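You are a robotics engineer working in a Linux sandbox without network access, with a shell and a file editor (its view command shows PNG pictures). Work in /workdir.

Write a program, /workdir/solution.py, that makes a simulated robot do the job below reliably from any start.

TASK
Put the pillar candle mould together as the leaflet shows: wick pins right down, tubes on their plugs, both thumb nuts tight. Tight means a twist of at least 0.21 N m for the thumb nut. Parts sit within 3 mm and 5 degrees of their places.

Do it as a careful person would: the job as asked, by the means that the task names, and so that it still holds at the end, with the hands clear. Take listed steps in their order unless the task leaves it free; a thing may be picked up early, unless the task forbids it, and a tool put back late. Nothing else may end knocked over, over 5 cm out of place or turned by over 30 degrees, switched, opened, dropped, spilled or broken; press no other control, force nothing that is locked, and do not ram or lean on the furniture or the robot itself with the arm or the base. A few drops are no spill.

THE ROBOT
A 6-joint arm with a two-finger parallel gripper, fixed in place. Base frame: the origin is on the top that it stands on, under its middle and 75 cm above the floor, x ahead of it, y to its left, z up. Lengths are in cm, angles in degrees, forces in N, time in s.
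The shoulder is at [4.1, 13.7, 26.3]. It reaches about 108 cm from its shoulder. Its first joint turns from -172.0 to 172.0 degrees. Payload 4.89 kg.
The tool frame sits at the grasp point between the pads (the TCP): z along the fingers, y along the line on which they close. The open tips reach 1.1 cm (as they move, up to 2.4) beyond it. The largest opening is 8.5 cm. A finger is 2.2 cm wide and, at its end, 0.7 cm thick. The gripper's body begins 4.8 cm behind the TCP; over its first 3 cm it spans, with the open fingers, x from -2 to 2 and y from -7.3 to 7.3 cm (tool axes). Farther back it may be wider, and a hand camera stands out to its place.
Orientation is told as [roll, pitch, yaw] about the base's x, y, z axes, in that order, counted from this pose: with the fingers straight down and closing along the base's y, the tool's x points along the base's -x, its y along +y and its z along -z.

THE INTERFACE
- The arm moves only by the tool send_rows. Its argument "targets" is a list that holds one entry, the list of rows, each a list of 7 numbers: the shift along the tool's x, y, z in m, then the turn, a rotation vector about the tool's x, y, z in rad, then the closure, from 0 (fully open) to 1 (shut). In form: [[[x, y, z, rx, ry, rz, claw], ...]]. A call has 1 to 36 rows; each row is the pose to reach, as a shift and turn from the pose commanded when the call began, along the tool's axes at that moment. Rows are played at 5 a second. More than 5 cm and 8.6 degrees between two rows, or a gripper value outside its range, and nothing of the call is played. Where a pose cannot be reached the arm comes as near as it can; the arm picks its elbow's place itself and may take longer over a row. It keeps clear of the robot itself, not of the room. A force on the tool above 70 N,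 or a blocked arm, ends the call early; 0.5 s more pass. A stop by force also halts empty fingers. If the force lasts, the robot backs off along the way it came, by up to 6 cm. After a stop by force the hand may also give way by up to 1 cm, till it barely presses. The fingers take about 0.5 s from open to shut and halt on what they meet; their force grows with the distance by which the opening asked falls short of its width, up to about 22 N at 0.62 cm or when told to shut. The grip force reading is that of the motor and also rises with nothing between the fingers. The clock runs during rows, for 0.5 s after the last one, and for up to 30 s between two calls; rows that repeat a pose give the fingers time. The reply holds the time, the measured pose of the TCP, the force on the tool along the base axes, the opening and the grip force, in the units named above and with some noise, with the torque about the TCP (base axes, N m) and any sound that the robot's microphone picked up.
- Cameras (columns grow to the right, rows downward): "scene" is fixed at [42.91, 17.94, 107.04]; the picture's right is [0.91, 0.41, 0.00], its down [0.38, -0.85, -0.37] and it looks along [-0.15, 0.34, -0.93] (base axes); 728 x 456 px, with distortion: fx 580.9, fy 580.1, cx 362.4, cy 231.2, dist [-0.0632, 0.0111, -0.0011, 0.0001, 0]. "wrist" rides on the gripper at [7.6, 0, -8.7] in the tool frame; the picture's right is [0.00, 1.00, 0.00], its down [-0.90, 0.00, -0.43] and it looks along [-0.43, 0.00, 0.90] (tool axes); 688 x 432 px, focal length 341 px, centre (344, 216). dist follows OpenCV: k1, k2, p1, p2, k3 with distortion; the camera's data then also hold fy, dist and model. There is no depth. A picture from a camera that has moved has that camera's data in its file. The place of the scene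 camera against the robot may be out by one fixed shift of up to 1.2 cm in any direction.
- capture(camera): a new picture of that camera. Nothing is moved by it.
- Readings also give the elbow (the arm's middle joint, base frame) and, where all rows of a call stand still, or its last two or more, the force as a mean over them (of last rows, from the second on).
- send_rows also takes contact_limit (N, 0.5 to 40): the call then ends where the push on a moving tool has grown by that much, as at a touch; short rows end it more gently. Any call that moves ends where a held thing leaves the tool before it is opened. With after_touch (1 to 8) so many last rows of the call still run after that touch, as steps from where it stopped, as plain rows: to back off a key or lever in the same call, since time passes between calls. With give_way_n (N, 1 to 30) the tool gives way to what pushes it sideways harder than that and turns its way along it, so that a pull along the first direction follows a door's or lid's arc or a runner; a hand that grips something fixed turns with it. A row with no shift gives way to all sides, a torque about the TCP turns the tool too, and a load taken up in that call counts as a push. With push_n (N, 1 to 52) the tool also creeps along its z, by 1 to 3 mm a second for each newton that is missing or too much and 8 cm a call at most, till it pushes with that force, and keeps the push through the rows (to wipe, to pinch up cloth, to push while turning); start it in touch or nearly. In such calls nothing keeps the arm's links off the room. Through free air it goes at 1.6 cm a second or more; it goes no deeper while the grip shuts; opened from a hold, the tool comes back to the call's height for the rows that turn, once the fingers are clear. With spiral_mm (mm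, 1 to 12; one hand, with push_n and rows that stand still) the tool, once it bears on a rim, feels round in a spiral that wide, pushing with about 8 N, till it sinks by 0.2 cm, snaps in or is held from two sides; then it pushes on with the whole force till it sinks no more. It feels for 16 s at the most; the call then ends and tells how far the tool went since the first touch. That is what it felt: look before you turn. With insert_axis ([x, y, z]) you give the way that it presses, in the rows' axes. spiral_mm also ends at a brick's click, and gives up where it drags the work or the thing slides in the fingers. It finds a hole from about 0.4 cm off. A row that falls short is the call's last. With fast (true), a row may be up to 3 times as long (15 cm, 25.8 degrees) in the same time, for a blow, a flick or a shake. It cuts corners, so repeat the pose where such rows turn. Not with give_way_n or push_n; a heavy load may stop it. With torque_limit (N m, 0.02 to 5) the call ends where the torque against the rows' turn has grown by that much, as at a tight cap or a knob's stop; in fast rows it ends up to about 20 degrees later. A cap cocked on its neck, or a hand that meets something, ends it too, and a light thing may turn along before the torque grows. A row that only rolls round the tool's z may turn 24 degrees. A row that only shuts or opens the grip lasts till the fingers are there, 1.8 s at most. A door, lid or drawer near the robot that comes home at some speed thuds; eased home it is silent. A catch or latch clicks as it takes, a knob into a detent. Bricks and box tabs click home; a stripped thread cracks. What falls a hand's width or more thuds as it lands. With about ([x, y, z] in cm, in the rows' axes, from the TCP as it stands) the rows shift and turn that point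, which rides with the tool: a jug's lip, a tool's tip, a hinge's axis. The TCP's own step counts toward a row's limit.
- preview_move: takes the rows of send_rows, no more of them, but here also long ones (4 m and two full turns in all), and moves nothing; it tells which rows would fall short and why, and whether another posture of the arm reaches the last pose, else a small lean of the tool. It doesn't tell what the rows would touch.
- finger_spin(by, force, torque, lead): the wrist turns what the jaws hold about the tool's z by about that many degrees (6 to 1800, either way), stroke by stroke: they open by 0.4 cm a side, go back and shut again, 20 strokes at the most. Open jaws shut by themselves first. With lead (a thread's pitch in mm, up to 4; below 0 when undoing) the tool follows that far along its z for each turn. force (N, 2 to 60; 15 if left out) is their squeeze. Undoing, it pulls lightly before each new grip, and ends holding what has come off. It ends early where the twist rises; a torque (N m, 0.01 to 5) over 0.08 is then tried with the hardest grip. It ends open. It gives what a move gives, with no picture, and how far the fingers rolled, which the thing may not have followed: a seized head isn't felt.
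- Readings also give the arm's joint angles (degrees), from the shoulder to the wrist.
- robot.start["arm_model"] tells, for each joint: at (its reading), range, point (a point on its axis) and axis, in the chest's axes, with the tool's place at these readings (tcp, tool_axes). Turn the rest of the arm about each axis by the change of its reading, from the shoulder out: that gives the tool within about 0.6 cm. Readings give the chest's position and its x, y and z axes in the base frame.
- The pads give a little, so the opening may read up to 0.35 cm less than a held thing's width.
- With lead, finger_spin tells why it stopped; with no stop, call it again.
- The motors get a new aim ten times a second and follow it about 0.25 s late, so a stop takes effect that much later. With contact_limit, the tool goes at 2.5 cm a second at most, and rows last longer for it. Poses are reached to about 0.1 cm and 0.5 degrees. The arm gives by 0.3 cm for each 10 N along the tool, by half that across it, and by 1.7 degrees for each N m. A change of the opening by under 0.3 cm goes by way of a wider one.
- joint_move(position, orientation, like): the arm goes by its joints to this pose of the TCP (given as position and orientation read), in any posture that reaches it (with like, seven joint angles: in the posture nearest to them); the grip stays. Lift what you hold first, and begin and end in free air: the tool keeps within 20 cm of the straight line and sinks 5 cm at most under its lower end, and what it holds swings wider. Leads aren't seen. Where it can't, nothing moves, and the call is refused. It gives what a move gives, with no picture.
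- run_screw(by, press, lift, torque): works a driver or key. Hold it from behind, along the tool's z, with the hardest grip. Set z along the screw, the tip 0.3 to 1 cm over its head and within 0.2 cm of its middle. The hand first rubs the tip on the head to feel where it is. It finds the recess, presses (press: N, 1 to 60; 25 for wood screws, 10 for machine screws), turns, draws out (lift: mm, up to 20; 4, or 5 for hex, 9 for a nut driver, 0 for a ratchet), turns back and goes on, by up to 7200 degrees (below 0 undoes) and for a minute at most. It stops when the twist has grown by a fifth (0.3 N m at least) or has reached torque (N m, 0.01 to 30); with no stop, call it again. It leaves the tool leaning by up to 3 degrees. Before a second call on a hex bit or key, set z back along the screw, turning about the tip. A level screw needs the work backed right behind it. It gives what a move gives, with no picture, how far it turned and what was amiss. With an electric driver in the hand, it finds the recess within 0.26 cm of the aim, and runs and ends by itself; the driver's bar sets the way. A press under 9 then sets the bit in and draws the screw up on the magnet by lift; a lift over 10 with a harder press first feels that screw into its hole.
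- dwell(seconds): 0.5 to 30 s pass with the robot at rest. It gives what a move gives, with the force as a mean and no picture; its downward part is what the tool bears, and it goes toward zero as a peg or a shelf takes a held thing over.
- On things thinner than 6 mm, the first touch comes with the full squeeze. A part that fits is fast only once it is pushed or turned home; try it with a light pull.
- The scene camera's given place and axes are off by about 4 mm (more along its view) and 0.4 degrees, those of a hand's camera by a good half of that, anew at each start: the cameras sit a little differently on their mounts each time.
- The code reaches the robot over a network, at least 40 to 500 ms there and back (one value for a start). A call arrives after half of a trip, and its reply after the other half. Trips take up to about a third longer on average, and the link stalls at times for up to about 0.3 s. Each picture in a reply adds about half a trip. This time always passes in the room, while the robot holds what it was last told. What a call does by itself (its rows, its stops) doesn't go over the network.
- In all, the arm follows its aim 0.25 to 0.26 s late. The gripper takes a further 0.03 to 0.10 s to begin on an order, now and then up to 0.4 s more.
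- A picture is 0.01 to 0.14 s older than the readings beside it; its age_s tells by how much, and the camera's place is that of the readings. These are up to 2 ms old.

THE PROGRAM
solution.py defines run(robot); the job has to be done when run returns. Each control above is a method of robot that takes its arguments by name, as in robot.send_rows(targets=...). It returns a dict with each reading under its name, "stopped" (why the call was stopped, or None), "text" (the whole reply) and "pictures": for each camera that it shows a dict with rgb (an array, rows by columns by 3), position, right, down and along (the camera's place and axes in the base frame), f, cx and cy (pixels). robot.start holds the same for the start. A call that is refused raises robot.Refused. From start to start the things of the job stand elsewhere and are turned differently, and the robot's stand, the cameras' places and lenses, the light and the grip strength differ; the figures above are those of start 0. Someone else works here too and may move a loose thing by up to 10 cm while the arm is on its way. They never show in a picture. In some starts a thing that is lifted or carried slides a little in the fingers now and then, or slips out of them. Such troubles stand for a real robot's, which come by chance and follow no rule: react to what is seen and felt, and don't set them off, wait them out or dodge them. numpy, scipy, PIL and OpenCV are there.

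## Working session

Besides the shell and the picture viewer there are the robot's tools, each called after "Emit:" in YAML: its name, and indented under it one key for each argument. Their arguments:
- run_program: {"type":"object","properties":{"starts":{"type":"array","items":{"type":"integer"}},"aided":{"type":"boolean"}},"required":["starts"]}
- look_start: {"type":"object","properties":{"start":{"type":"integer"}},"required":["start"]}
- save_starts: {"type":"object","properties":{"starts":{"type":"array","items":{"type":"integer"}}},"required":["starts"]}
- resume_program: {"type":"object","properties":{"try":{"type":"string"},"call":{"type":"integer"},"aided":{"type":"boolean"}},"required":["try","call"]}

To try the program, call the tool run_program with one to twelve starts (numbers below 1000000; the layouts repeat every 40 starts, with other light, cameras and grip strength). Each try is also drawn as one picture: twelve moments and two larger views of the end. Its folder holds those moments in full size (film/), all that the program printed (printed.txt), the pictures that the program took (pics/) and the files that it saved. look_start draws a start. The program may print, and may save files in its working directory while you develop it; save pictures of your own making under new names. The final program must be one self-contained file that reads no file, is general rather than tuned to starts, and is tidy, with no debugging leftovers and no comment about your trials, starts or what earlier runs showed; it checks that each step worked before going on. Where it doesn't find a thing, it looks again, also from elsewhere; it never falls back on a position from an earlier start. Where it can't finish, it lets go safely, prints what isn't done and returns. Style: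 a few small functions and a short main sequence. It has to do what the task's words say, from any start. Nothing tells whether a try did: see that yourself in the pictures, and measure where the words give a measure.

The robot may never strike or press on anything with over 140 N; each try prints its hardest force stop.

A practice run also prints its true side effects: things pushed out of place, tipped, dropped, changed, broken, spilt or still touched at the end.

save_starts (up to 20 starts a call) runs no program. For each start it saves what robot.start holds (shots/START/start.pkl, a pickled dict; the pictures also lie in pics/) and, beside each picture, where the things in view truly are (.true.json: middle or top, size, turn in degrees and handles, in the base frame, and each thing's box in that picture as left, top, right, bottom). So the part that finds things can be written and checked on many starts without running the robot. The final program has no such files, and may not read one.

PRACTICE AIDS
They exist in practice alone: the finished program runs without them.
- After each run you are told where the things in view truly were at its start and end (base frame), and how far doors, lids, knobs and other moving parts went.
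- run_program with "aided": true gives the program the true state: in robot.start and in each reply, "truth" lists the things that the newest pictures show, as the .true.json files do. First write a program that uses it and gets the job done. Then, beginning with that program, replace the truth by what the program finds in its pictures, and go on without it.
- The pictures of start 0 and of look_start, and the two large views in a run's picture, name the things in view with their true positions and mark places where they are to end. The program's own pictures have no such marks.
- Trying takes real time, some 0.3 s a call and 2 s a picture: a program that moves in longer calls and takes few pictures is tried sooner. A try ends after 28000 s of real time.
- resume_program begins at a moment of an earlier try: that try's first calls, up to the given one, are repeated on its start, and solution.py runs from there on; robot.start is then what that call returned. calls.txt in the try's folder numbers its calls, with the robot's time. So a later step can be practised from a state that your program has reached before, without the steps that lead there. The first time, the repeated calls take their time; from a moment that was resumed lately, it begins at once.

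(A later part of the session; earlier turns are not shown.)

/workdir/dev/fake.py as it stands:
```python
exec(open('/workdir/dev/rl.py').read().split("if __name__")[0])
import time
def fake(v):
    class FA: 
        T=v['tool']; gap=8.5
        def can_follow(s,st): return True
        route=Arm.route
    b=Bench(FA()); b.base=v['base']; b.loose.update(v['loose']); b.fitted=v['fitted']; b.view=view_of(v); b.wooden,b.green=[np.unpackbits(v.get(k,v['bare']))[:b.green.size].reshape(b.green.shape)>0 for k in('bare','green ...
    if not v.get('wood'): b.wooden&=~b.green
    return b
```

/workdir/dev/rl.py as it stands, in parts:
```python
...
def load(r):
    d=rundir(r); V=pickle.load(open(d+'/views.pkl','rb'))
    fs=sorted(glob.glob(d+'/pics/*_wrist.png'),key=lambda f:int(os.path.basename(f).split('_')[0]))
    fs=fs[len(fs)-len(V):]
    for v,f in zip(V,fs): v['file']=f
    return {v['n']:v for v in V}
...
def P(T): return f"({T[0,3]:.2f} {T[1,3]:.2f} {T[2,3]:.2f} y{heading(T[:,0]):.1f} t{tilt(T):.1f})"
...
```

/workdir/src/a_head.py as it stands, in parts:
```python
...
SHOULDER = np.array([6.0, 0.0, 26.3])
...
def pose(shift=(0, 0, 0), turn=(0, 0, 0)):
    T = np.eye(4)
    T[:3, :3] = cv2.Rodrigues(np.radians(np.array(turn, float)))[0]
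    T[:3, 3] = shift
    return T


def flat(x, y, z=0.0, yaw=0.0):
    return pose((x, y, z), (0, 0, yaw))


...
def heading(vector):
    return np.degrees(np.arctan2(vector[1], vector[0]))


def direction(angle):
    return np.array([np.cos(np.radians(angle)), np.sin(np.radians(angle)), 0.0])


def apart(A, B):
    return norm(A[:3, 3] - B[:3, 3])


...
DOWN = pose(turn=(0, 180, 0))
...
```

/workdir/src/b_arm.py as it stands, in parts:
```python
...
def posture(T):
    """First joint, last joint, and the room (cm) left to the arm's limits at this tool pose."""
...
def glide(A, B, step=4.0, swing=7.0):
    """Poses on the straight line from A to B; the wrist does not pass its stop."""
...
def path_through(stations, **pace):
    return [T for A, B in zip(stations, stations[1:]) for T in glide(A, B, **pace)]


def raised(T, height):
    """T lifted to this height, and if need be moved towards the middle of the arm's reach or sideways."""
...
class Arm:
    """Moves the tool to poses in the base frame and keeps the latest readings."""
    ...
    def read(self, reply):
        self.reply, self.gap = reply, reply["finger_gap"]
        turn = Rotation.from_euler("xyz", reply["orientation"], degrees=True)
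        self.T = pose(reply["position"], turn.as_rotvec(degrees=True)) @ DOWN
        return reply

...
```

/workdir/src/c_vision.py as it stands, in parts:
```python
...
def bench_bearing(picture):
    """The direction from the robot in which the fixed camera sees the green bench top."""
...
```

```bash
cd /workdir && cut -c1-420 runs/032_start27/log.txt | head -12; python - <<'EOF'
import pickle
exec(open('/workdir/dev/fake.py').read())
for s in range(40):
    st=pickle.load(open(f'shots/{s}/start.pkl','rb'))
    class R: start=st
    a=Arm(R()); f,l,room=posture(a.T)
    print(s,st['position'],st['orientation'],st['joint angles'],round(f),round(l),round(room,1),round(bench_bearing(st['pictures']['scene'])))
EOF
```

```text
  #1 follow<travel<base_sightings 1.1 [-35.7, -68.83, 43.28] [0.0, 0.0, 0.0] F [0.4, 0.3, 0.6] Tq [0.03, 0.0, -0.01] gap 8.54 out of reach, approached as far as the arm can: row 2 (row 2: the arm would meet the robot's body; short by 1.6 cm and 2.0 degrees)
    TRUE pad [18.9, -26.4, 1.9] y -12.0 t 0 [1.2, 2.5]
    TRUE plate [28.8, -13.0, 1.4] y 179.0 t 17 [0.0, 2.8]
    TRUE pin [11.9, -86.6, 6.1] y -86.0 t 1 [0.6, 11.6]
    TRUE tube [11.4, -63.9, 3.8] y -36.0 t 0 [0.0, 7.5]
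    TRUE pin [16.9, -86.2, 6.1] y -86.0 t 1 [0.6, 11.6]
    TRUE tube [31.0, -68.7, 3.8] y -142.0 t 0 [0.0, 7.5]
    TRUE pin [21.8, -85.9, 6.1] y -86.0 t 1 [0.6, 11.6]
    TRUE tube [40.7, -78.3, 3.8] y -10.0 t 0 [0.0, 7.5]
    TRUE nut [32.6, -54.3, 0.9] y -130.0 t 0 [0.0, 1.7]
    TRUE nut [36.8, -61.4, 0.9] y -29.0 t 0 [0.0, 1.7]
  #2 look<base_sightings<survey taken
0 [55.24, 20.38, 31.25] [0.0, 0.0, 0.0] [7.9, 6.3, 0.0, 103.3, 109.5, 90.0, 7.9] 8 8 11.0 76
1 [46.04, 21.8, 25.56] [0.0, -0.1, 0.0] [11.5, -1.0, 0.0, 120.0, 119.1, 90.0, 11.5] 11 11 10.7 76
2 [45.33, -16.06, 35.15] [0.0, 0.0, 0.0] [-40.6, -10.7, 0.0, 113.6, 102.9, 90.0, -40.6] -41 -41 11.0 -67
3 [56.84, -20.97, 28.35] [0.0, 0.0, 0.0] [-36.5, 10.0, 0.0, 103.5, 113.5, 90.0, -36.5] -37 -37 11.0 -60
4 [36.0, -37.81, 27.44] [0.0, 0.0, 0.0] [-67.7, 1.5, 0.0, 114.4, 116.0, 90.0, -67.7] -68 -68 10.8 -76
5 [5.01, -55.83, 34.79] [0.0, 0.0, -0.1] [-104.9, 8.3, 0.0, 95.5, 103.8, 90.0, -104.8] -105 -105 5.9 -70
6 [1.56, -59.05, 26.55] [0.0, 0.0, 0.0] [-107.4, 16.4, 0.0, 98.2, 114.6, 90.0, -107.4] -107 -107 1.1 -59
7 [39.26, -29.56, 29.14] [0.0, 0.0, 0.0] [-59.1, -4.9, 0.0, 117.9, 113.0, 90.0, -59.1] -59 -59 11.0 -70
8 [48.28, 31.02, 31.56] [0.0, 0.1, 0.0] [21.4, 5.0, 0.0, 104.2, 109.1, 89.9, 21.4] 21 21 11.0 79
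9 [49.86, -37.96, 32.69] [0.0, 0.0, 0.0] [-54.2, 12.0, 0.0, 94.3, 106.3, 90.0, -54.2] -54 -54 10.9 -71
10 [45.18, -32.71, 25.74] [0.0, 0.0, 0.0] [-55.1, 6.4, 0.0, 111.9, 118.3, 90.0, -55.1] -55 -55 10.6 -84
11 [34.87, -29.59, 26.8] [0.0, 0.0, 0.0] [-64.6, -8.2, 0.0, 124.5, 116.3, 90.0, -64.6] -65 -65 11.0 -68
12 [3.44, 55.46, 27.35] [0.0, 0.0, 0.0] [78.7, 11.2, 0.0, 103.5, 114.8, 90.0, 78.7] 79 79 11.0 71
13 [41.49, -26.62, 26.74] [0.0, 0.0, 0.0] [-54.4, -3.6, 0.0, 120.5, 116.9, 90.0, -54.4] -54 -54 11.0 -78
14 [15.54, 46.68, 31.28] [0.0, 0.0, 0.0] [62.1, -1.5, 0.0, 111.4, 109.8, 90.0, 62.1] 62 62 9.6 65
15 [10.65, -52.64, 28.08] [0.0, 0.0, 0.0] [-99.6, 7.3, 0.0, 107.0, 114.3, 90.0, -99.6] -100 -100 6.8 -69
16 [-13.32, -76.45, 33.98] [0.0, 0.0, 0.0] [-114.0, 42.1, 0.0, 47.4, 89.5, 90.0, -114.0] -114 -114 -1.9 -86
17 [5.54, -45.31, 34.5] [0.0, 0.0, 0.0] [-107.8, -6.3, 0.0, 110.9, 104.5, 90.0, -107.8] -108 -108 11.0 -62
18 [53.41, 28.53, 32.32] [0.0, -0.1, 0.0] [17.0, 8.5, 0.0, 99.0, 107.6, 90.0, 17.0] 17 17 11.0 30
19 [48.61, -27.84, 33.23] [0.0, 0.0, 0.0] [-48.4, 2.2, 0.0, 104.7, 106.8, 90.0, -48.4] -48 -48 11.0 -65
20 [56.76, -25.99, 33.33] [-0.1, 0.0, 0.1] [-40.7, 10.4, 0.0, 95.3, 105.7, 90.0, -40.8] -41 -41 11.0 -4
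21 [-15.37, 47.92, 27.7] [-0.1, 0.1, 0.0] [99.2, 7.1, 0.0, 107.9, 114.8, 89.9, 99.1] 99 99 9.0 72
22 [33.74, -33.0, 27.65] [-0.1, 0.0, 0.0] [-68.0, -6.1, 0.0, 121.3, 115.3, 90.0, -68.1] -68 -68 11.0 -75
23 [-19.06, -75.21, 26.61] [0.0, 0.0, 0.0] [-118.1, 43.8, 0.0, 55.3, 99.1, 90.0, -118.2] -118 -118 -2.4 -70
24 [41.83, -43.58, 26.62] [0.0, 0.0, 0.0] [-64.3, 12.8, 0.0, 102.8, 115.6, 90.0, -64.3] -64 -64 9.3 -60
25 [16.19, -42.65, 28.82] [0.0, 0.0, 0.0] [-94.4, -5.7, 0.0, 119.1, 113.4, 90.0, -94.4] -94 -94 11.0 -74
26 [5.43, -48.87, 29.93] [0.0, 0.0, -0.1] [-106.6, 0.8, 0.0, 111.1, 112.0, 90.0, -106.5] -107 -106 10.7 -52
27 [-35.93, -68.75, 43.3] [0.0, 0.0, 0.0] [-130.9, 50.8, 0.0, 17.8, 68.6, 90.0, -130.9] -131 -131 -0.8 -71
28 [33.05, -34.48, 32.15] [-0.1, 0.0, 0.1] [-69.6, -7.5, 0.0, 115.5, 108.0, 90.1, -69.7] -70 -70 11.0 -75
29 [42.32, -39.48, 30.32] [0.0, 0.0, 0.0] [-61.8, 7.2, 0.0, 103.6, 110.8, 90.0, -61.8] -62 -62 9.9 -71
30 [52.72, -19.49, 30.64] [0.0, 0.0, 0.0] [-38.0, 2.9, 0.0, 107.8, 110.8, 90.0, -38.0] -38 -38 11.0 -63
31 [35.37, -26.69, 30.05] [0.0, 0.0, 0.0] [-62.0, -12.8, 0.0, 123.0, 110.2, 90.0, -61.9] -62 -62 11.0 -52
32 [31.46, -35.47, 26.16] [0.0, 0.0, 0.0] [-72.2, -4.2, 0.0, 122.1, 117.9, 90.0, -72.2] -72 -72 11.0 -79
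33 [4.92, -61.07, 29.61] [0.0, 0.0, -0.1] [-103.7, 17.3, 0.0, 92.2, 109.5, 90.0, -103.6] -104 -104 1.3 -81
34 [23.15, -40.32, 24.97] [0.0, 0.0, 0.0] [-84.8, -3.0, 0.0, 123.0, 119.9, 90.0, -84.8] -85 -85 11.0 -76
35 [-0.47, 53.92, 30.5] [0.0, 0.0, 0.0] [82.6, 8.0, 0.0, 102.5, 110.4, 90.0, 82.6] 83 83 11.0 73
36 [-17.98, -75.46, 27.87] [0.0, 0.0, 0.0] [-117.4, 43.4, 0.0, 54.2, 97.5, 90.0, -117.4] -117 -117 -2.4 -64
37 [-4.8, 55.61, 30.76] [0.0, 0.0, 0.0] [87.3, 11.0, 0.0, 98.5, 109.5, 90.0, 87.3] 87 87 11.0 63
38 [8.05, 61.35, 33.03] [0.0, 0.0, 0.0] [75.5, 16.4, 0.0, 88.2, 104.6, 90.0, 75.5] 75 75 11.0 93
39 [14.78, 42.4, 32.24] [0.0, 0.0, 0.0] [60.3, -8.3, 0.0, 116.0, 107.7, 90.0, 60.3] 60 60 4.8 61
```

```bash
cd /workdir && python - <<'EOF'
import pickle
exec(open('/workdir/dev/fake.py').read())
def swung(T,a): return flat(*SHOULDER,a)@pose(-SHOULDER)@T
for s in (6,16,23,27,36):
    st=pickle.load(open(f'shots/{s}/start.pkl','rb'))
    class R: start=st
    a=Arm(R()); bearing=bench_bearing(st['pictures']['scene'])
    spot = SHOULDER + 46 * direction(bearing)
    goal=raised(flat(*spot[:2], 0, bearing) @ pose(turn=(0, 8, 0)) @ DOWN, 33)
    for h in (27,31):
        A,B=raised(a.T,h),raised(goal,h)
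        print(s,h,P(a.T),P(A),P(B))
        middle = glide(A, B, step=apart(A, B) / 1.5 + 0.01, swing=720)[0]
        outward = direction(heading(middle[:3, 3] - SHOULDER))
        for name,m in [(b,pose(outward*b)@middle) for b in (0,5,10,15,20)]+[(f'sw{x}',swung(A,x)) for x in (15,30)]:
            r=np.array([posture(T)[2] for T in path_through([A,m,B])])
            print('   ',name,P(m),r[:10].round(1),np.minimum(r,0).sum().round(1))
EOF
cat shots/23/*/*scene*.true.json 2>/dev/null | head -c 1500; ls shots/23 shots/23/*; head -3 runs/032_start23/log.txt | cut -c1-300;  head -1 runs/032_start16/log.txt | cut -c1-300
```

```text
6 27 (1.56 -59.05 26.55 y180.0 t180.0) (1.56 -59.05 27.00 y180.0 t180.0) (29.45 -39.57 33.00 y120.7 t172.0)
    0 (15.51 -49.31 30.00 y150.3 t176.0) [ 2.2  4.   5.7  7.2  8.4  9.   9.5 10.2 10.8 11. ] 0.0
    5 (16.45 -54.22 30.00 y150.3 t176.0) [ 1.9  3.1  4.1  4.9  5.6  5.8  6.6  8.   9.2 10.2] 0.0
    10 (17.40 -59.13 30.00 y150.3 t176.0) [1.6 2.3 2.8 3.2 3.7 3.9 4.5 5.8 7.2 8.5] 0.0
    15 (18.34 -64.04 30.00 y150.3 t176.0) [1.4 1.6 1.9 2.3 3.  3.4 3.7 4.5 5.5 6.7] 0.0
    20 (19.29 -68.95 30.00 y150.3 t176.0) [1.1 1.  1.1 1.6 2.4 3.7 4.4 4.2 4.2 4.6] 0.0
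    sw15 (16.99 -58.19 27.00 y-165.0 t180.0) [1.6 2.4 3.  3.5 3.8 4.2 5.  5.8 6.6 7.3] 0.0
    sw30 (31.68 -53.36 27.00 y-150.0 t180.0) [1.8 2.8 3.6 4.2 4.8 5.4 5.9 6.5 6.8 6.9] 0.0
6 31 (1.56 -59.05 26.55 y180.0 t180.0) (1.56 -59.05 31.00 y180.0 t180.0) (29.45 -39.57 33.00 y120.7 t172.0)
    0 (15.51 -49.31 32.00 y150.3 t176.0) [ 3.2  5.   6.5  7.9  9.   9.5  9.9 10.6 11.  11. ] 0.0
    5 (16.45 -54.22 32.00 y150.3 t176.0) [ 2.9  3.9  4.8  5.5  6.   6.2  6.9  8.2  9.4 10.3] 0.0
    10 (17.40 -59.13 32.00 y150.3 t176.0) [2.6 3.  3.4 3.6 3.9 4.1 4.7 6.  7.3 8.6] 0.0
    15 (18.34 -64.04 32.00 y150.3 t176.0) [2.3 2.2 2.2 2.5 3.  3.4 3.7 4.6 5.6 6.9] 0.0
    20 (19.29 -68.95 32.00 y150.3 t176.0) [2.  1.6 1.5 1.7 2.4 3.6 4.3 4.2 4.2 4.7] 0.0
    sw15 (16.99 -58.19 31.00 y-165.0 t180.0) [2.6 3.3 3.8 4.2 4.4 4.8 5.6 6.4 7.1 7.8] 0.0
    sw30 (31.68 -53.36 31.00 y-150.0 t180.0) [2.8 3.7 4.5 5.1 5.6 6.  6.3 6.7 7.  7.1] 0.0
16 27 (-13.32 -76.45 33.98 y180.0 t180.0) (-13.32 -76.45 33.98 y180.0 t180.0) (8.88 -45.91 33.00 y93.6 t172.0)
    0 (-2.22 -61.18 33.49 y136.8 t176.0) [-2.7 -3.8 -4.3 -4.  -3.2 -2.  -0.6  0.2  0.9  2.5] -20.4
    5 (-2.88 -66.14 33.49 y136.8 t176.0) [-2.4 -3.2 -3.7 -3.8 -3.5 -3.1 -2.5 -2.2 -1.6 -0. ] -26.0
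    10 (-3.55 -71.09 33.49 y136.8 t176.0) [-2.1 -2.5 -2.7 -2.8 -2.7 -2.6 -2.4 -2.2 -2.3 -1.8] -24.9
    15 (-4.22 -76.05 33.49 y136.8 t176.0) [-1.9 -1.8 -1.6 -1.3 -1.  -0.6 -0.2  0.  -0.8 -1.7] -13.4
    20 (-4.88 -81.00 33.49 y136.8 t176.0) [-1.6 -0.9 -0.2  0.6  1.5  2.5  2.6  2.2  2.6  0.4] -6.4
    sw15 (7.13 -78.85 33.98 y-165.0 t180.0) [-1.6 -1.  -0.1  0.8  1.9  3.1  3.7  3.   2.   1.2] -2.7
    sw30 (27.49 -75.87 33.98 y-150.0 t180.0) [-1.8 -1.4 -0.8  0.   1.   2.   3.2  4.4  5.7  6.8] -3.9
16 31 (-13.32 -76.45 33.98 y180.0 t180.0) (-13.32 -76.45 33.98 y180.0 t180.0) (8.88 -45.91 33.00 y93.6 t172.0)
    0 (-2.22 -61.18 33.49 y136.8 t176.0) [-2.7 -3.8 -4.3 -4.  -3.2 -2.  -0.6  0.2  0.9  2.5] -20.4
    5 (-2.88 -66.14 33.49 y136.8 t176.0) [-2.4 -3.2 -3.7 -3.8 -3.5 -3.1 -2.5 -2.2 -1.6 -0. ] -26.0
    10 (-3.55 -71.09 33.49 y136.8 t176.0) [-2.1 -2.5 -2.7 -2.8 -2.7 -2.6 -2.4 -2.2 -2.3 -1.8] -24.9
    15 (-4.22 -76.05 33.49 y136.8 t176.0) [-1.9 -1.8 -1.6 -1.3 -1.  -0.6 -0.2  0.  -0.8 -1.7] -13.4
    20 (-4.88 -81.00 33.49 y136.8 t176.0) [-1.6 -0.9 -0.2  0.6  1.5  2.5  2.6  2.2  2.6  0.4] -6.4
    sw15 (7.13 -78.85 33.98 y-165.0 t180.0) [-1.6 -1.  -0.1  0.8  1.9  3.1  3.7  3.   2.   1.2] -2.7
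    sw30 (27.49 -75.87 33.98 y-150.0 t180.0) [-1.8 -1.4 -0.8  0.   1.   2.   3.2  4.4  5.7  6.8] -3.9
23 27 (-19.06 -75.21 26.61 y180.0 t180.0) (-9.57 -78.37 27.00 y180.0 t180.0) (22.07 -43.10 33.00 y110.4 t172.0)
    0 (6.25 -60.74 30.00 y145.2 t176.0) [-0.7 -1.9 -2.3 -1.9 -0.8  0.7  1.6  2.5  4.3  6. ] -7.6
    5 (6.27 -65.74 30.00 y145.2 t176.0) [-0.4 -1.3 -1.6 -1.5 -1.  -0.3  0.2  0.7  2.1  3.7] -6.0
    10 (6.29 -70.74 30.00 y145.2 t176.0) [-0.1 -0.5 -0.6 -0.5 -0.1  0.3  0.6  0.6  1.   2. ] -1.8
    15 (6.31 -75.74 30.00 y145.2 t176.0) [0.2 0.3 0.6 1.1 1.6 2.3 2.7 2.1 1.5 1.3] 0.0
    20 (6.33 -80.74 30.00 y145.2 t176.0) [0.5 1.2 2.  3.  4.1 4.9 4.5 5.  3.4 2.4] 0.0
    sw15 (11.24 -79.73 27.00 y-165.0 t180.0) [0.5 1.2 2.  3.  4.  5.2 5.8 5.1 4.  3.2] 0.0
    sw30 (31.70 -75.66 27.00 y-150.0 t180.0) [0.3 0.8 1.4 2.2 3.1 4.2 5.3 6.5 7.9 8.6] 0.0
23 31 (-19.06 -75.21 26.61 y180.0 t180.0) (-12.97 -56.92 31.00 y180.0 t180.0) (22.07 -43.10 33.00 y110.4 t172.0)
    0 (4.55 -50.01 32.00 y145.2 t176.0) [ 1.4  3.3  5.   6.5  7.9  9.   9.5  9.9 10.6 10.9] 0.0
    5 (4.40 -55.01 32.00 y145.2 t176.0) [1.  2.2 3.2 4.  4.7 5.1 5.3 6.1 7.5 8.7] 0.0
    10 (4.26 -60.01 32.00 y145.2 t176.0) [0.7 1.2 1.5 1.7 1.9 1.9 2.  2.8 4.4 6. ] 0.0
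    15 (4.11 -65.01 32.00 y145.2 t176.0) [ 0.3  0.2 -0.  -0.2 -0.3 -0.2 -0.1  0.5  1.9  3.4] -0.9
    20 (3.97 -70.00 32.00 y145.2 t176.0) [-0.  -0.8 -1.4 -1.7 -1.6 -0.9 -0.3 -0.2  0.5  1.5] -6.8
    sw15 (2.41 -59.89 31.00 y-165.0 t180.0) [0.7 1.2 1.5 1.8 1.9 2.4 3.5 4.5 5.4 6.3] 0.0
    sw30 (18.04 -58.78 31.00 y-150.0 t180.0) [0.9 1.8 2.5 3.1 3.4 3.7 3.9 4.1 4.3 4.5] 0.0
27 27 (-35.93 -68.75 43.30 y180.0 t180.0) (-35.93 -68.75 43.30 y180.0 t180.0) (21.00 -43.48 33.00 y109.0 t172.0)
    0 (-7.46 -56.12 38.15 y144.5 t176.0) [ -3.6  -7.8 -10.1  -7.5  -4.6  -2.    0.5   2.7   3.7   4.7] -35.6
    5 (-8.63 -60.98 38.15 y144.5 t176.0) [-3.2 -6.8 -9.2 -8.9 -6.9 -4.9 -3.  -1.3 -0.6  0.5] -44.7
    10 (-9.80 -65.84 38.15 y144.5 t176.0) [-3.  -6.2 -8.1 -8.4 -7.3 -5.8 -4.4 -3.8 -2.9 -0.9] -50.8
    15 (-10.96 -70.70 38.15 y144.5 t176.0) [-2.5 -4.8 -6.3 -6.8 -6.6 -5.8 -4.9 -4.3 -4.2 -3.2] -51.2
    20 (-12.13 -75.57 38.15 y144.5 t176.0) [-1.9 -3.5 -4.2 -4.3 -3.9 -3.1 -2.1 -1.5 -2.3 -3.2] -35.4
    sw15 (-16.71 -77.26 43.30 y-165.0 t180.0) [-1.2 -1.6 -1.7 -1.3 -0.6 -0.  -0.2 -1.1 -3.6 -4.4] -22.0
    sw30 (4.06 -80.50 43.30 y-150.0 t180.0) [-1.6 -2.8 -3.5 -3.6 -3.2 -2.5 -1.5 -0.3  1.2  0.9] -19.2
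27 31 (-35.93 -68.75 43.30 y180.0 t180.0) (-35.93 -68.75 43.30 y180.0 t180.0) (21.00 -43.48 33.00 y109.0 t172.0)
    0 (-7.46 -56.12 38.15 y144.5 t176.0) [ -3.6  -7.8 -10.1  -7.5  -4.6  -2.    0.5   2.7   3.7   4.7] -35.6
    5 (-8.63 -60.98 38.15 y144.5 t176.0) [-3.2 -6.8 -9.2 -8.9 -6.9 -4.9 -3.  -1.3 -0.6  0.5] -44.7
    10 (-9.80 -65.84 38.15 y144.5 t176.0) [-3.  -6.2 -8.1 -8.4 -7.3 -5.8 -4.4 -3.8 -2.9 -0.9] -50.8
    15 (-10.96 -70.70 38.15 y144.5 t176.0) [-2.5 -4.8 -6.3 -6.8 -6.6 -5.8 -4.9 -4.3 -4.2 -3.2] -51.2
    20 (-12.13 -75.57 38.15 y144.5 t176.0) [-1.9 -3.5 -4.2 -4.3 -3.9 -3.1 -2.1 -1.5 -2.3 -3.2] -35.4
    sw15 (-16.71 -77.26 43.30 y-165.0 t180.0) [-1.2 -1.6 -1.7 -1.3 -0.6 -0.  -0.2 -1.1 -3.6 -4.4] -22.0
    sw30 (4.06 -80.50 43.30 y-150.0 t180.0) [-1.6 -2.8 -3.5 -3.6 -3.2 -2.5 -1.5 -0.3  1.2  0.9] -19.2
36 27 (-17.98 -75.46 27.87 y180.0 t180.0) (-17.98 -75.46 27.87 y180.0 t180.0) (25.86 -41.49 33.00 y115.6 t172.0)
    0 (3.94 -58.48 30.44 y147.8 t176.0) [-3.4 -4.6 -4.7 -3.8 -2.2 -0.3  1.6  2.5  3.5  5.3] -19.0
    5 (3.77 -63.47 30.44 y147.8 t176.0) [-3.1 -4.  -4.2 -3.8 -2.9 -1.7 -0.5  0.1  0.9  2.5] -20.3
    10 (3.59 -68.47 30.44 y147.8 t176.0) [-2.9 -3.4 -3.4 -2.8 -2.  -1.1 -0.6 -0.2  0.8  2.1] -16.5
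    15 (3.41 -73.47 30.44 y147.8 t176.0) [-2.6 -2.6 -2.3 -1.6 -0.8  0.1  0.7  0.4  0.4  1. ] -9.9
    20 (3.24 -78.46 30.44 y147.8 t176.0) [-2.3 -1.7 -0.9  0.1  1.3  2.7  3.4  2.7  1.6  1.2] -4.9
    sw15 (2.37 -79.10 27.87 y-165.0 t180.0) [-2.2 -1.6 -0.9  0.   1.   2.2  2.8  2.1  1.1  0.7] -4.7
    sw30 (22.96 -77.34 27.87 y-150.0 t180.0) [-2.4 -2.1 -1.5 -0.8  0.2  1.2  2.3  3.6  4.9  6.3] -6.7
36 31 (-17.98 -75.46 27.87 y180.0 t180.0) (-12.17 -57.18 31.00 y180.0 t180.0) (25.86 -41.49 33.00 y115.6 t172.0)
    0 (6.85 -49.34 32.00 y147.8 t176.0) [ 1.5  3.6  5.4  7.1  8.5  9.7 10.2 10.6 10.9 10.9] 0.0
    5 (6.93 -54.34 32.00 y147.8 t176.0) [1.2 2.5 3.7 4.6 5.3 5.8 6.  6.8 8.2 9.3] 0.0
    10 (7.02 -59.33 32.00 y147.8 t176.0) [0.8 1.5 2.  2.3 2.6 2.7 2.8 3.6 5.2 6.7] 0.0
    15 (7.10 -64.33 32.00 y147.8 t176.0) [0.5 0.5 0.5 0.4 0.4 0.6 0.8 1.4 2.8 4.2] 0.0
    20 (7.19 -69.33 32.00 y147.8 t176.0) [ 0.1 -0.4 -0.8 -1.  -0.8 -0.   0.5  0.7  1.4  2.5] -3.1
    sw15 (3.25 -59.94 31.00 y-165.0 t180.0) [0.7 1.2 1.6 1.9 2.  2.6 3.8 5.  6.  7. ] 0.0
    sw30 (18.85 -58.61 31.00 y-150.0 t180.0) [0.9 1.9 2.6 3.1 3.5 3.8 4.  4.3 4.4 4.7] 0.0
{"time_s": 0.0, "things": [{"name": "red sealing pad", "centre": [19.7, -26.8, 1.9], "size": [23.2, 5.4, 1.3], "yaw": 0.0, "tilt": 0, "foot_top_z": [1.2, 2.5], "box": [245, 120, 299, 204]}, {"name": "blue pouring plate", "centre": [32.4, -9.7, 0.7], "size": [24.0, 5.4, 1.3], "yaw": -1.0, "tilt": 0, "foot_top_z": [0.0, 1.3], "box": [223, 64, 262, 122]}, {"name": "wick pin", "centre": [9.1, -89.2, 6.1], "size": [0.4, 0.4, 11.0], "yaw": -64.0, "tilt": 1, "foot_top_z": [0.6, 11.6], "box": [482, 278, 496, 282]}, {"name": "mould tube", "centre": [6.5, -67.5, 3.8], "size": [4.1, 4.1, 7.5], "yaw": -161.0, "tilt": 0, "foot_top_z": [0.0, 7.5], "box": [390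, 249, 409, 270]}, {"name": "wick pin", "centre": [13.6, -87.0, 6.1], "size": [0.4, 0.4, 11.0], "yaw": -64.0, "tilt": 1, "foot_top_z": [0.6, 11.6], "box": [480, 257, 492, 262]}, {"name": "mould tube", "centre": [13.4, -76.7, 3.8], "size": [4.1, 4.1, 7.5], "yaw": 105.0, "tilt": 0, "foot_top_z": [0.0, 7.5], "box": [432, 237, 454, 258]}, {"name": "wick pin", "centre": [18.1, -84.9, 6.1], "size": [0.4, 0.4, 11.0], "yaw": -64.0, "tilt": 1, "foot_top_z": [0.6, 11.6], "box": [477, 235, 490, 243]}, {"name": "mould tube", "centre": [34.3, -76.3, 3.8], "size": [4.1, 4.1, 7.5], "yaw": -98.0, "tilt": 0, "foot_top_z": [0.0, 7.5], "box": [456, 161, 479, 186]}, {"name": "thumb nut", "centre": [37.0, -48.0, 0.9], "size": [3.0, 3.0, 1.7], "yaw": -78.0, "tilt": 0, "foot_top_z": [0.0, 1.7], "box": [363, 126, 375, 138]}, {"name": "thumb nut", "centre": [3shots/23/start.pkl

shots/23:
pics
start.pkl

shots/23/pics:
000_scene.json
000_scene.png
000_scene.true.json
000_wrist.json
000_wrist.png
000_wrist.true.json
  #1 follow<travel<base_sightings 5.6 [22.03, -42.89, 32.88] [0.1, 7.9, -69.4] F [-0.2, -0.4, -0.2] Tq [-0.03, 0.02, -0.04] gap 8.5 mF[0.02, 0.32, 0.26]
    TRUE pad [19.7, -26.8, 1.9] y 0.0 t 0 [1.2, 2.5]
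    TRUE plate [32.4, -9.7, 0.7] y -1.0 t 0 [0.0, 1.3]
  #1 follow<travel<base_sightings 5.3 [8.89, -45.8, 32.79] [0.2, 7.9, -86.5] F [0.6, -0.5, 0.2] Tq [0.0, 0.02, -0.03] gap 8.5 mF[0.15, 0.16, -0.38]
```

```bash
cd /workdir && for d in runs/029_* runs/032_*; do echo -n "$(basename $d) "; grep "picked pad\|picked plate" $d/log.txt | cut -c10-70 | paste -sd' ' | tr -s ' ' | tr '\n' ' '; ./sm $(basename $d) | head -1 | cut -d: -f2 | cut -c1-30; done
```

```text
029_start10 pad [ 2.05 0.03 -1.53][ 0.16 -0.28 -0.04] #30 plate [ 3.38 0. -2.26][ 0.1 14.29 -0.34] #208  SLID pad [ 0.11 -0.02 -0.46] 
029_start13 pad [-3.49 0.07 -1.54][-0.34 -0.2 -0.79] #30 plate [-1.96 0.01 -1.77][ 1.22 -6.22 0.9 ] #216   0.51 pad; 0.02 BAD pin #69 -
029_start14 pad [ 0.02 0.02 -1.58][-0.05 -0.17 0.27] #29 plate [ 0.06 -0. -2.36][-0.95 -0.34 0.12] #210  SLID pad [-0.02 -0.03 -0.18] 
029_start15 pad [ 0.08 0.01 -1.56][0.1 0.02 0.19] #29 plate [-0.13 0. -2.58][-0.76 7.01 0.09] #219   0.48 pad; 0.01 BAD pin #71 -
029_start2 pad [-0.01 -0.02 -1.48][ 0.22 -0.19 0.02] #30 plate [ 2.06 -0.02 -1.68][-0.07 6.73 0.1 ] #226   0.56 pad; 0.00 BAD pin #76 -
029_start22 pad [-1.96 -0. -1.44][-0.22 -0.25 -0.32] #31 plate [-3.24 -0. -2.7 ][ -0.22 -13.14 -0.26] #286   0.62 pad; -0.18 BAD pin #71 
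029_start31 pad [ 0.03 -0.04 -1.45][ 0.19 -0.25 0.16] #30 plate [ 0.19 -0.01 -1.8 ][ 1.28 -21. 0.31] #219   0.60 pad; -0.05 BAD pin #70 
029_start4 pad [ 0.04 -0.02 -1.38][-0.24 -7.45 0.13] #32 plate [-1.88 -0.03 -2.54][-1.11 -7.32 0.26] #208   0.77 pad; -0.12 BAD pin #73 
029_start8 pad [-0.07 -0.01 -1.58][-0.31 -0.11 -0.05] #29 plate [ 0.08 -0.02 -2.21][-0.88 -0.45 -0. ] #203   0.47 pad; -0.02 BAD pin #69 
029_start9 pad [-0.06 0.01 -1.52][-0.29 -0.17 0.2 ] #29 pad [-1.89 0.03 -2.29][ 6.89 -6.8 1.07] #47 plate [ 2.09 0.02 -2.41][-0.14 -0.06 0.13] #230  !! TROUBLE in insert the arm 
032_start16 pad [-0.02 0.01 -1.5 ][-0.61 -0.5 0.4 ] #31 plate [-0.11 0.01 -1.37][ 0.01 20.74 -0.27] #224   8.66 0.69 pad; -0.12 BAD pin
032_start18 pad [-1.81 0.03 -2.2 ][ 0.06 -20.95 -0.56] #35 plate [-1.86 0.01 -2.14][-0.6 -7.43 0.19] #282   2.90 2.91 2.91 2.99 2.96 3.1
032_start23 pad [-0.02 0.02 -1.43][-0.18 -0.3 -0.05] #33 plate [-2.03 0.02 -2.22][-0.05 -0.1 0.02] #222   0.60 pad; -0.29 BAD pin #72 
032_start25 pad [-3.43 0.05 -1.56][-0.59 -0.08 -0.91] #30 plate [ 1.86 -0.03 -2.67][ 0.24 6.24 -0.6 ] #223   0.54 pad; -0.03 BAD pin #68 
032_start26 pad [ 0.08 -0.05 -1.44][ 0.01 -0.41 0.31] #30 plate [ 0.02 -0.05 -2.14][-0.32 -0.37 -0.16] #257  SLID pad [-0. 0.1 -0.25] t1 #
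032_start27   
032_start28 pad [ 2.06 0.06 -0.97][ -0.26 -14.44 0.54] #33 plate [-1.6 0.03 -2.66][ -0.19 -21.12 0.04] #227   0.82 pad; -0.02 BAD pin #76 
032_start29 pad [ 0.11 0.04 -1.52][ -0.4 -14.29 0.04] #30 plate [ 0.07 0.04 -2. ][ 0.24 -7.1 -0.01] #220  SLID pad [ 0.13 0.07 -0.29] t
032_start30 pad [ 0.12 0.05 -1.64][-0.25 -0.48 0.01] #29 pad [ 0.1 0.05 -2.09][-0.72 -0.71 -0.01] #140 pad [ 0.62 0.05 -2.32][ 0.38 -28.53 0.1 ] #231 pad [-0.04 0.05 -2.01][ 0.05 -0.2 0.24] #338  SLID pad [-0.13 0.05 0.1 ] t1
032_start32 pad [ 2.12 -0.01 -1.46][-0.25 -0.2 0.98] #30 plate [-3.33 -0.03 -2.3 ][ 2.43 -14.11 0.61] #228   8.50 0.58 pad; -0.01 BAD pin
032_start33 pad [-1.96 -0.01 -1.46][-0.17 -0.04 -0.2 ] #30 plate [ 0.02 -0.01 -2.17][ 0.41 -0.2 0.17] #203   0.59 pad; -0.06 BAD pin #65 
032_start35 pad [ 0.06 -0.03 -1.4 ][-0.22 -0.19 0.24] #33 plate [ 2.03 -0.03 -1.65][-0.49 0.23 0.15] #204   0.62 pad; -0.04 BAD pin #70 
```

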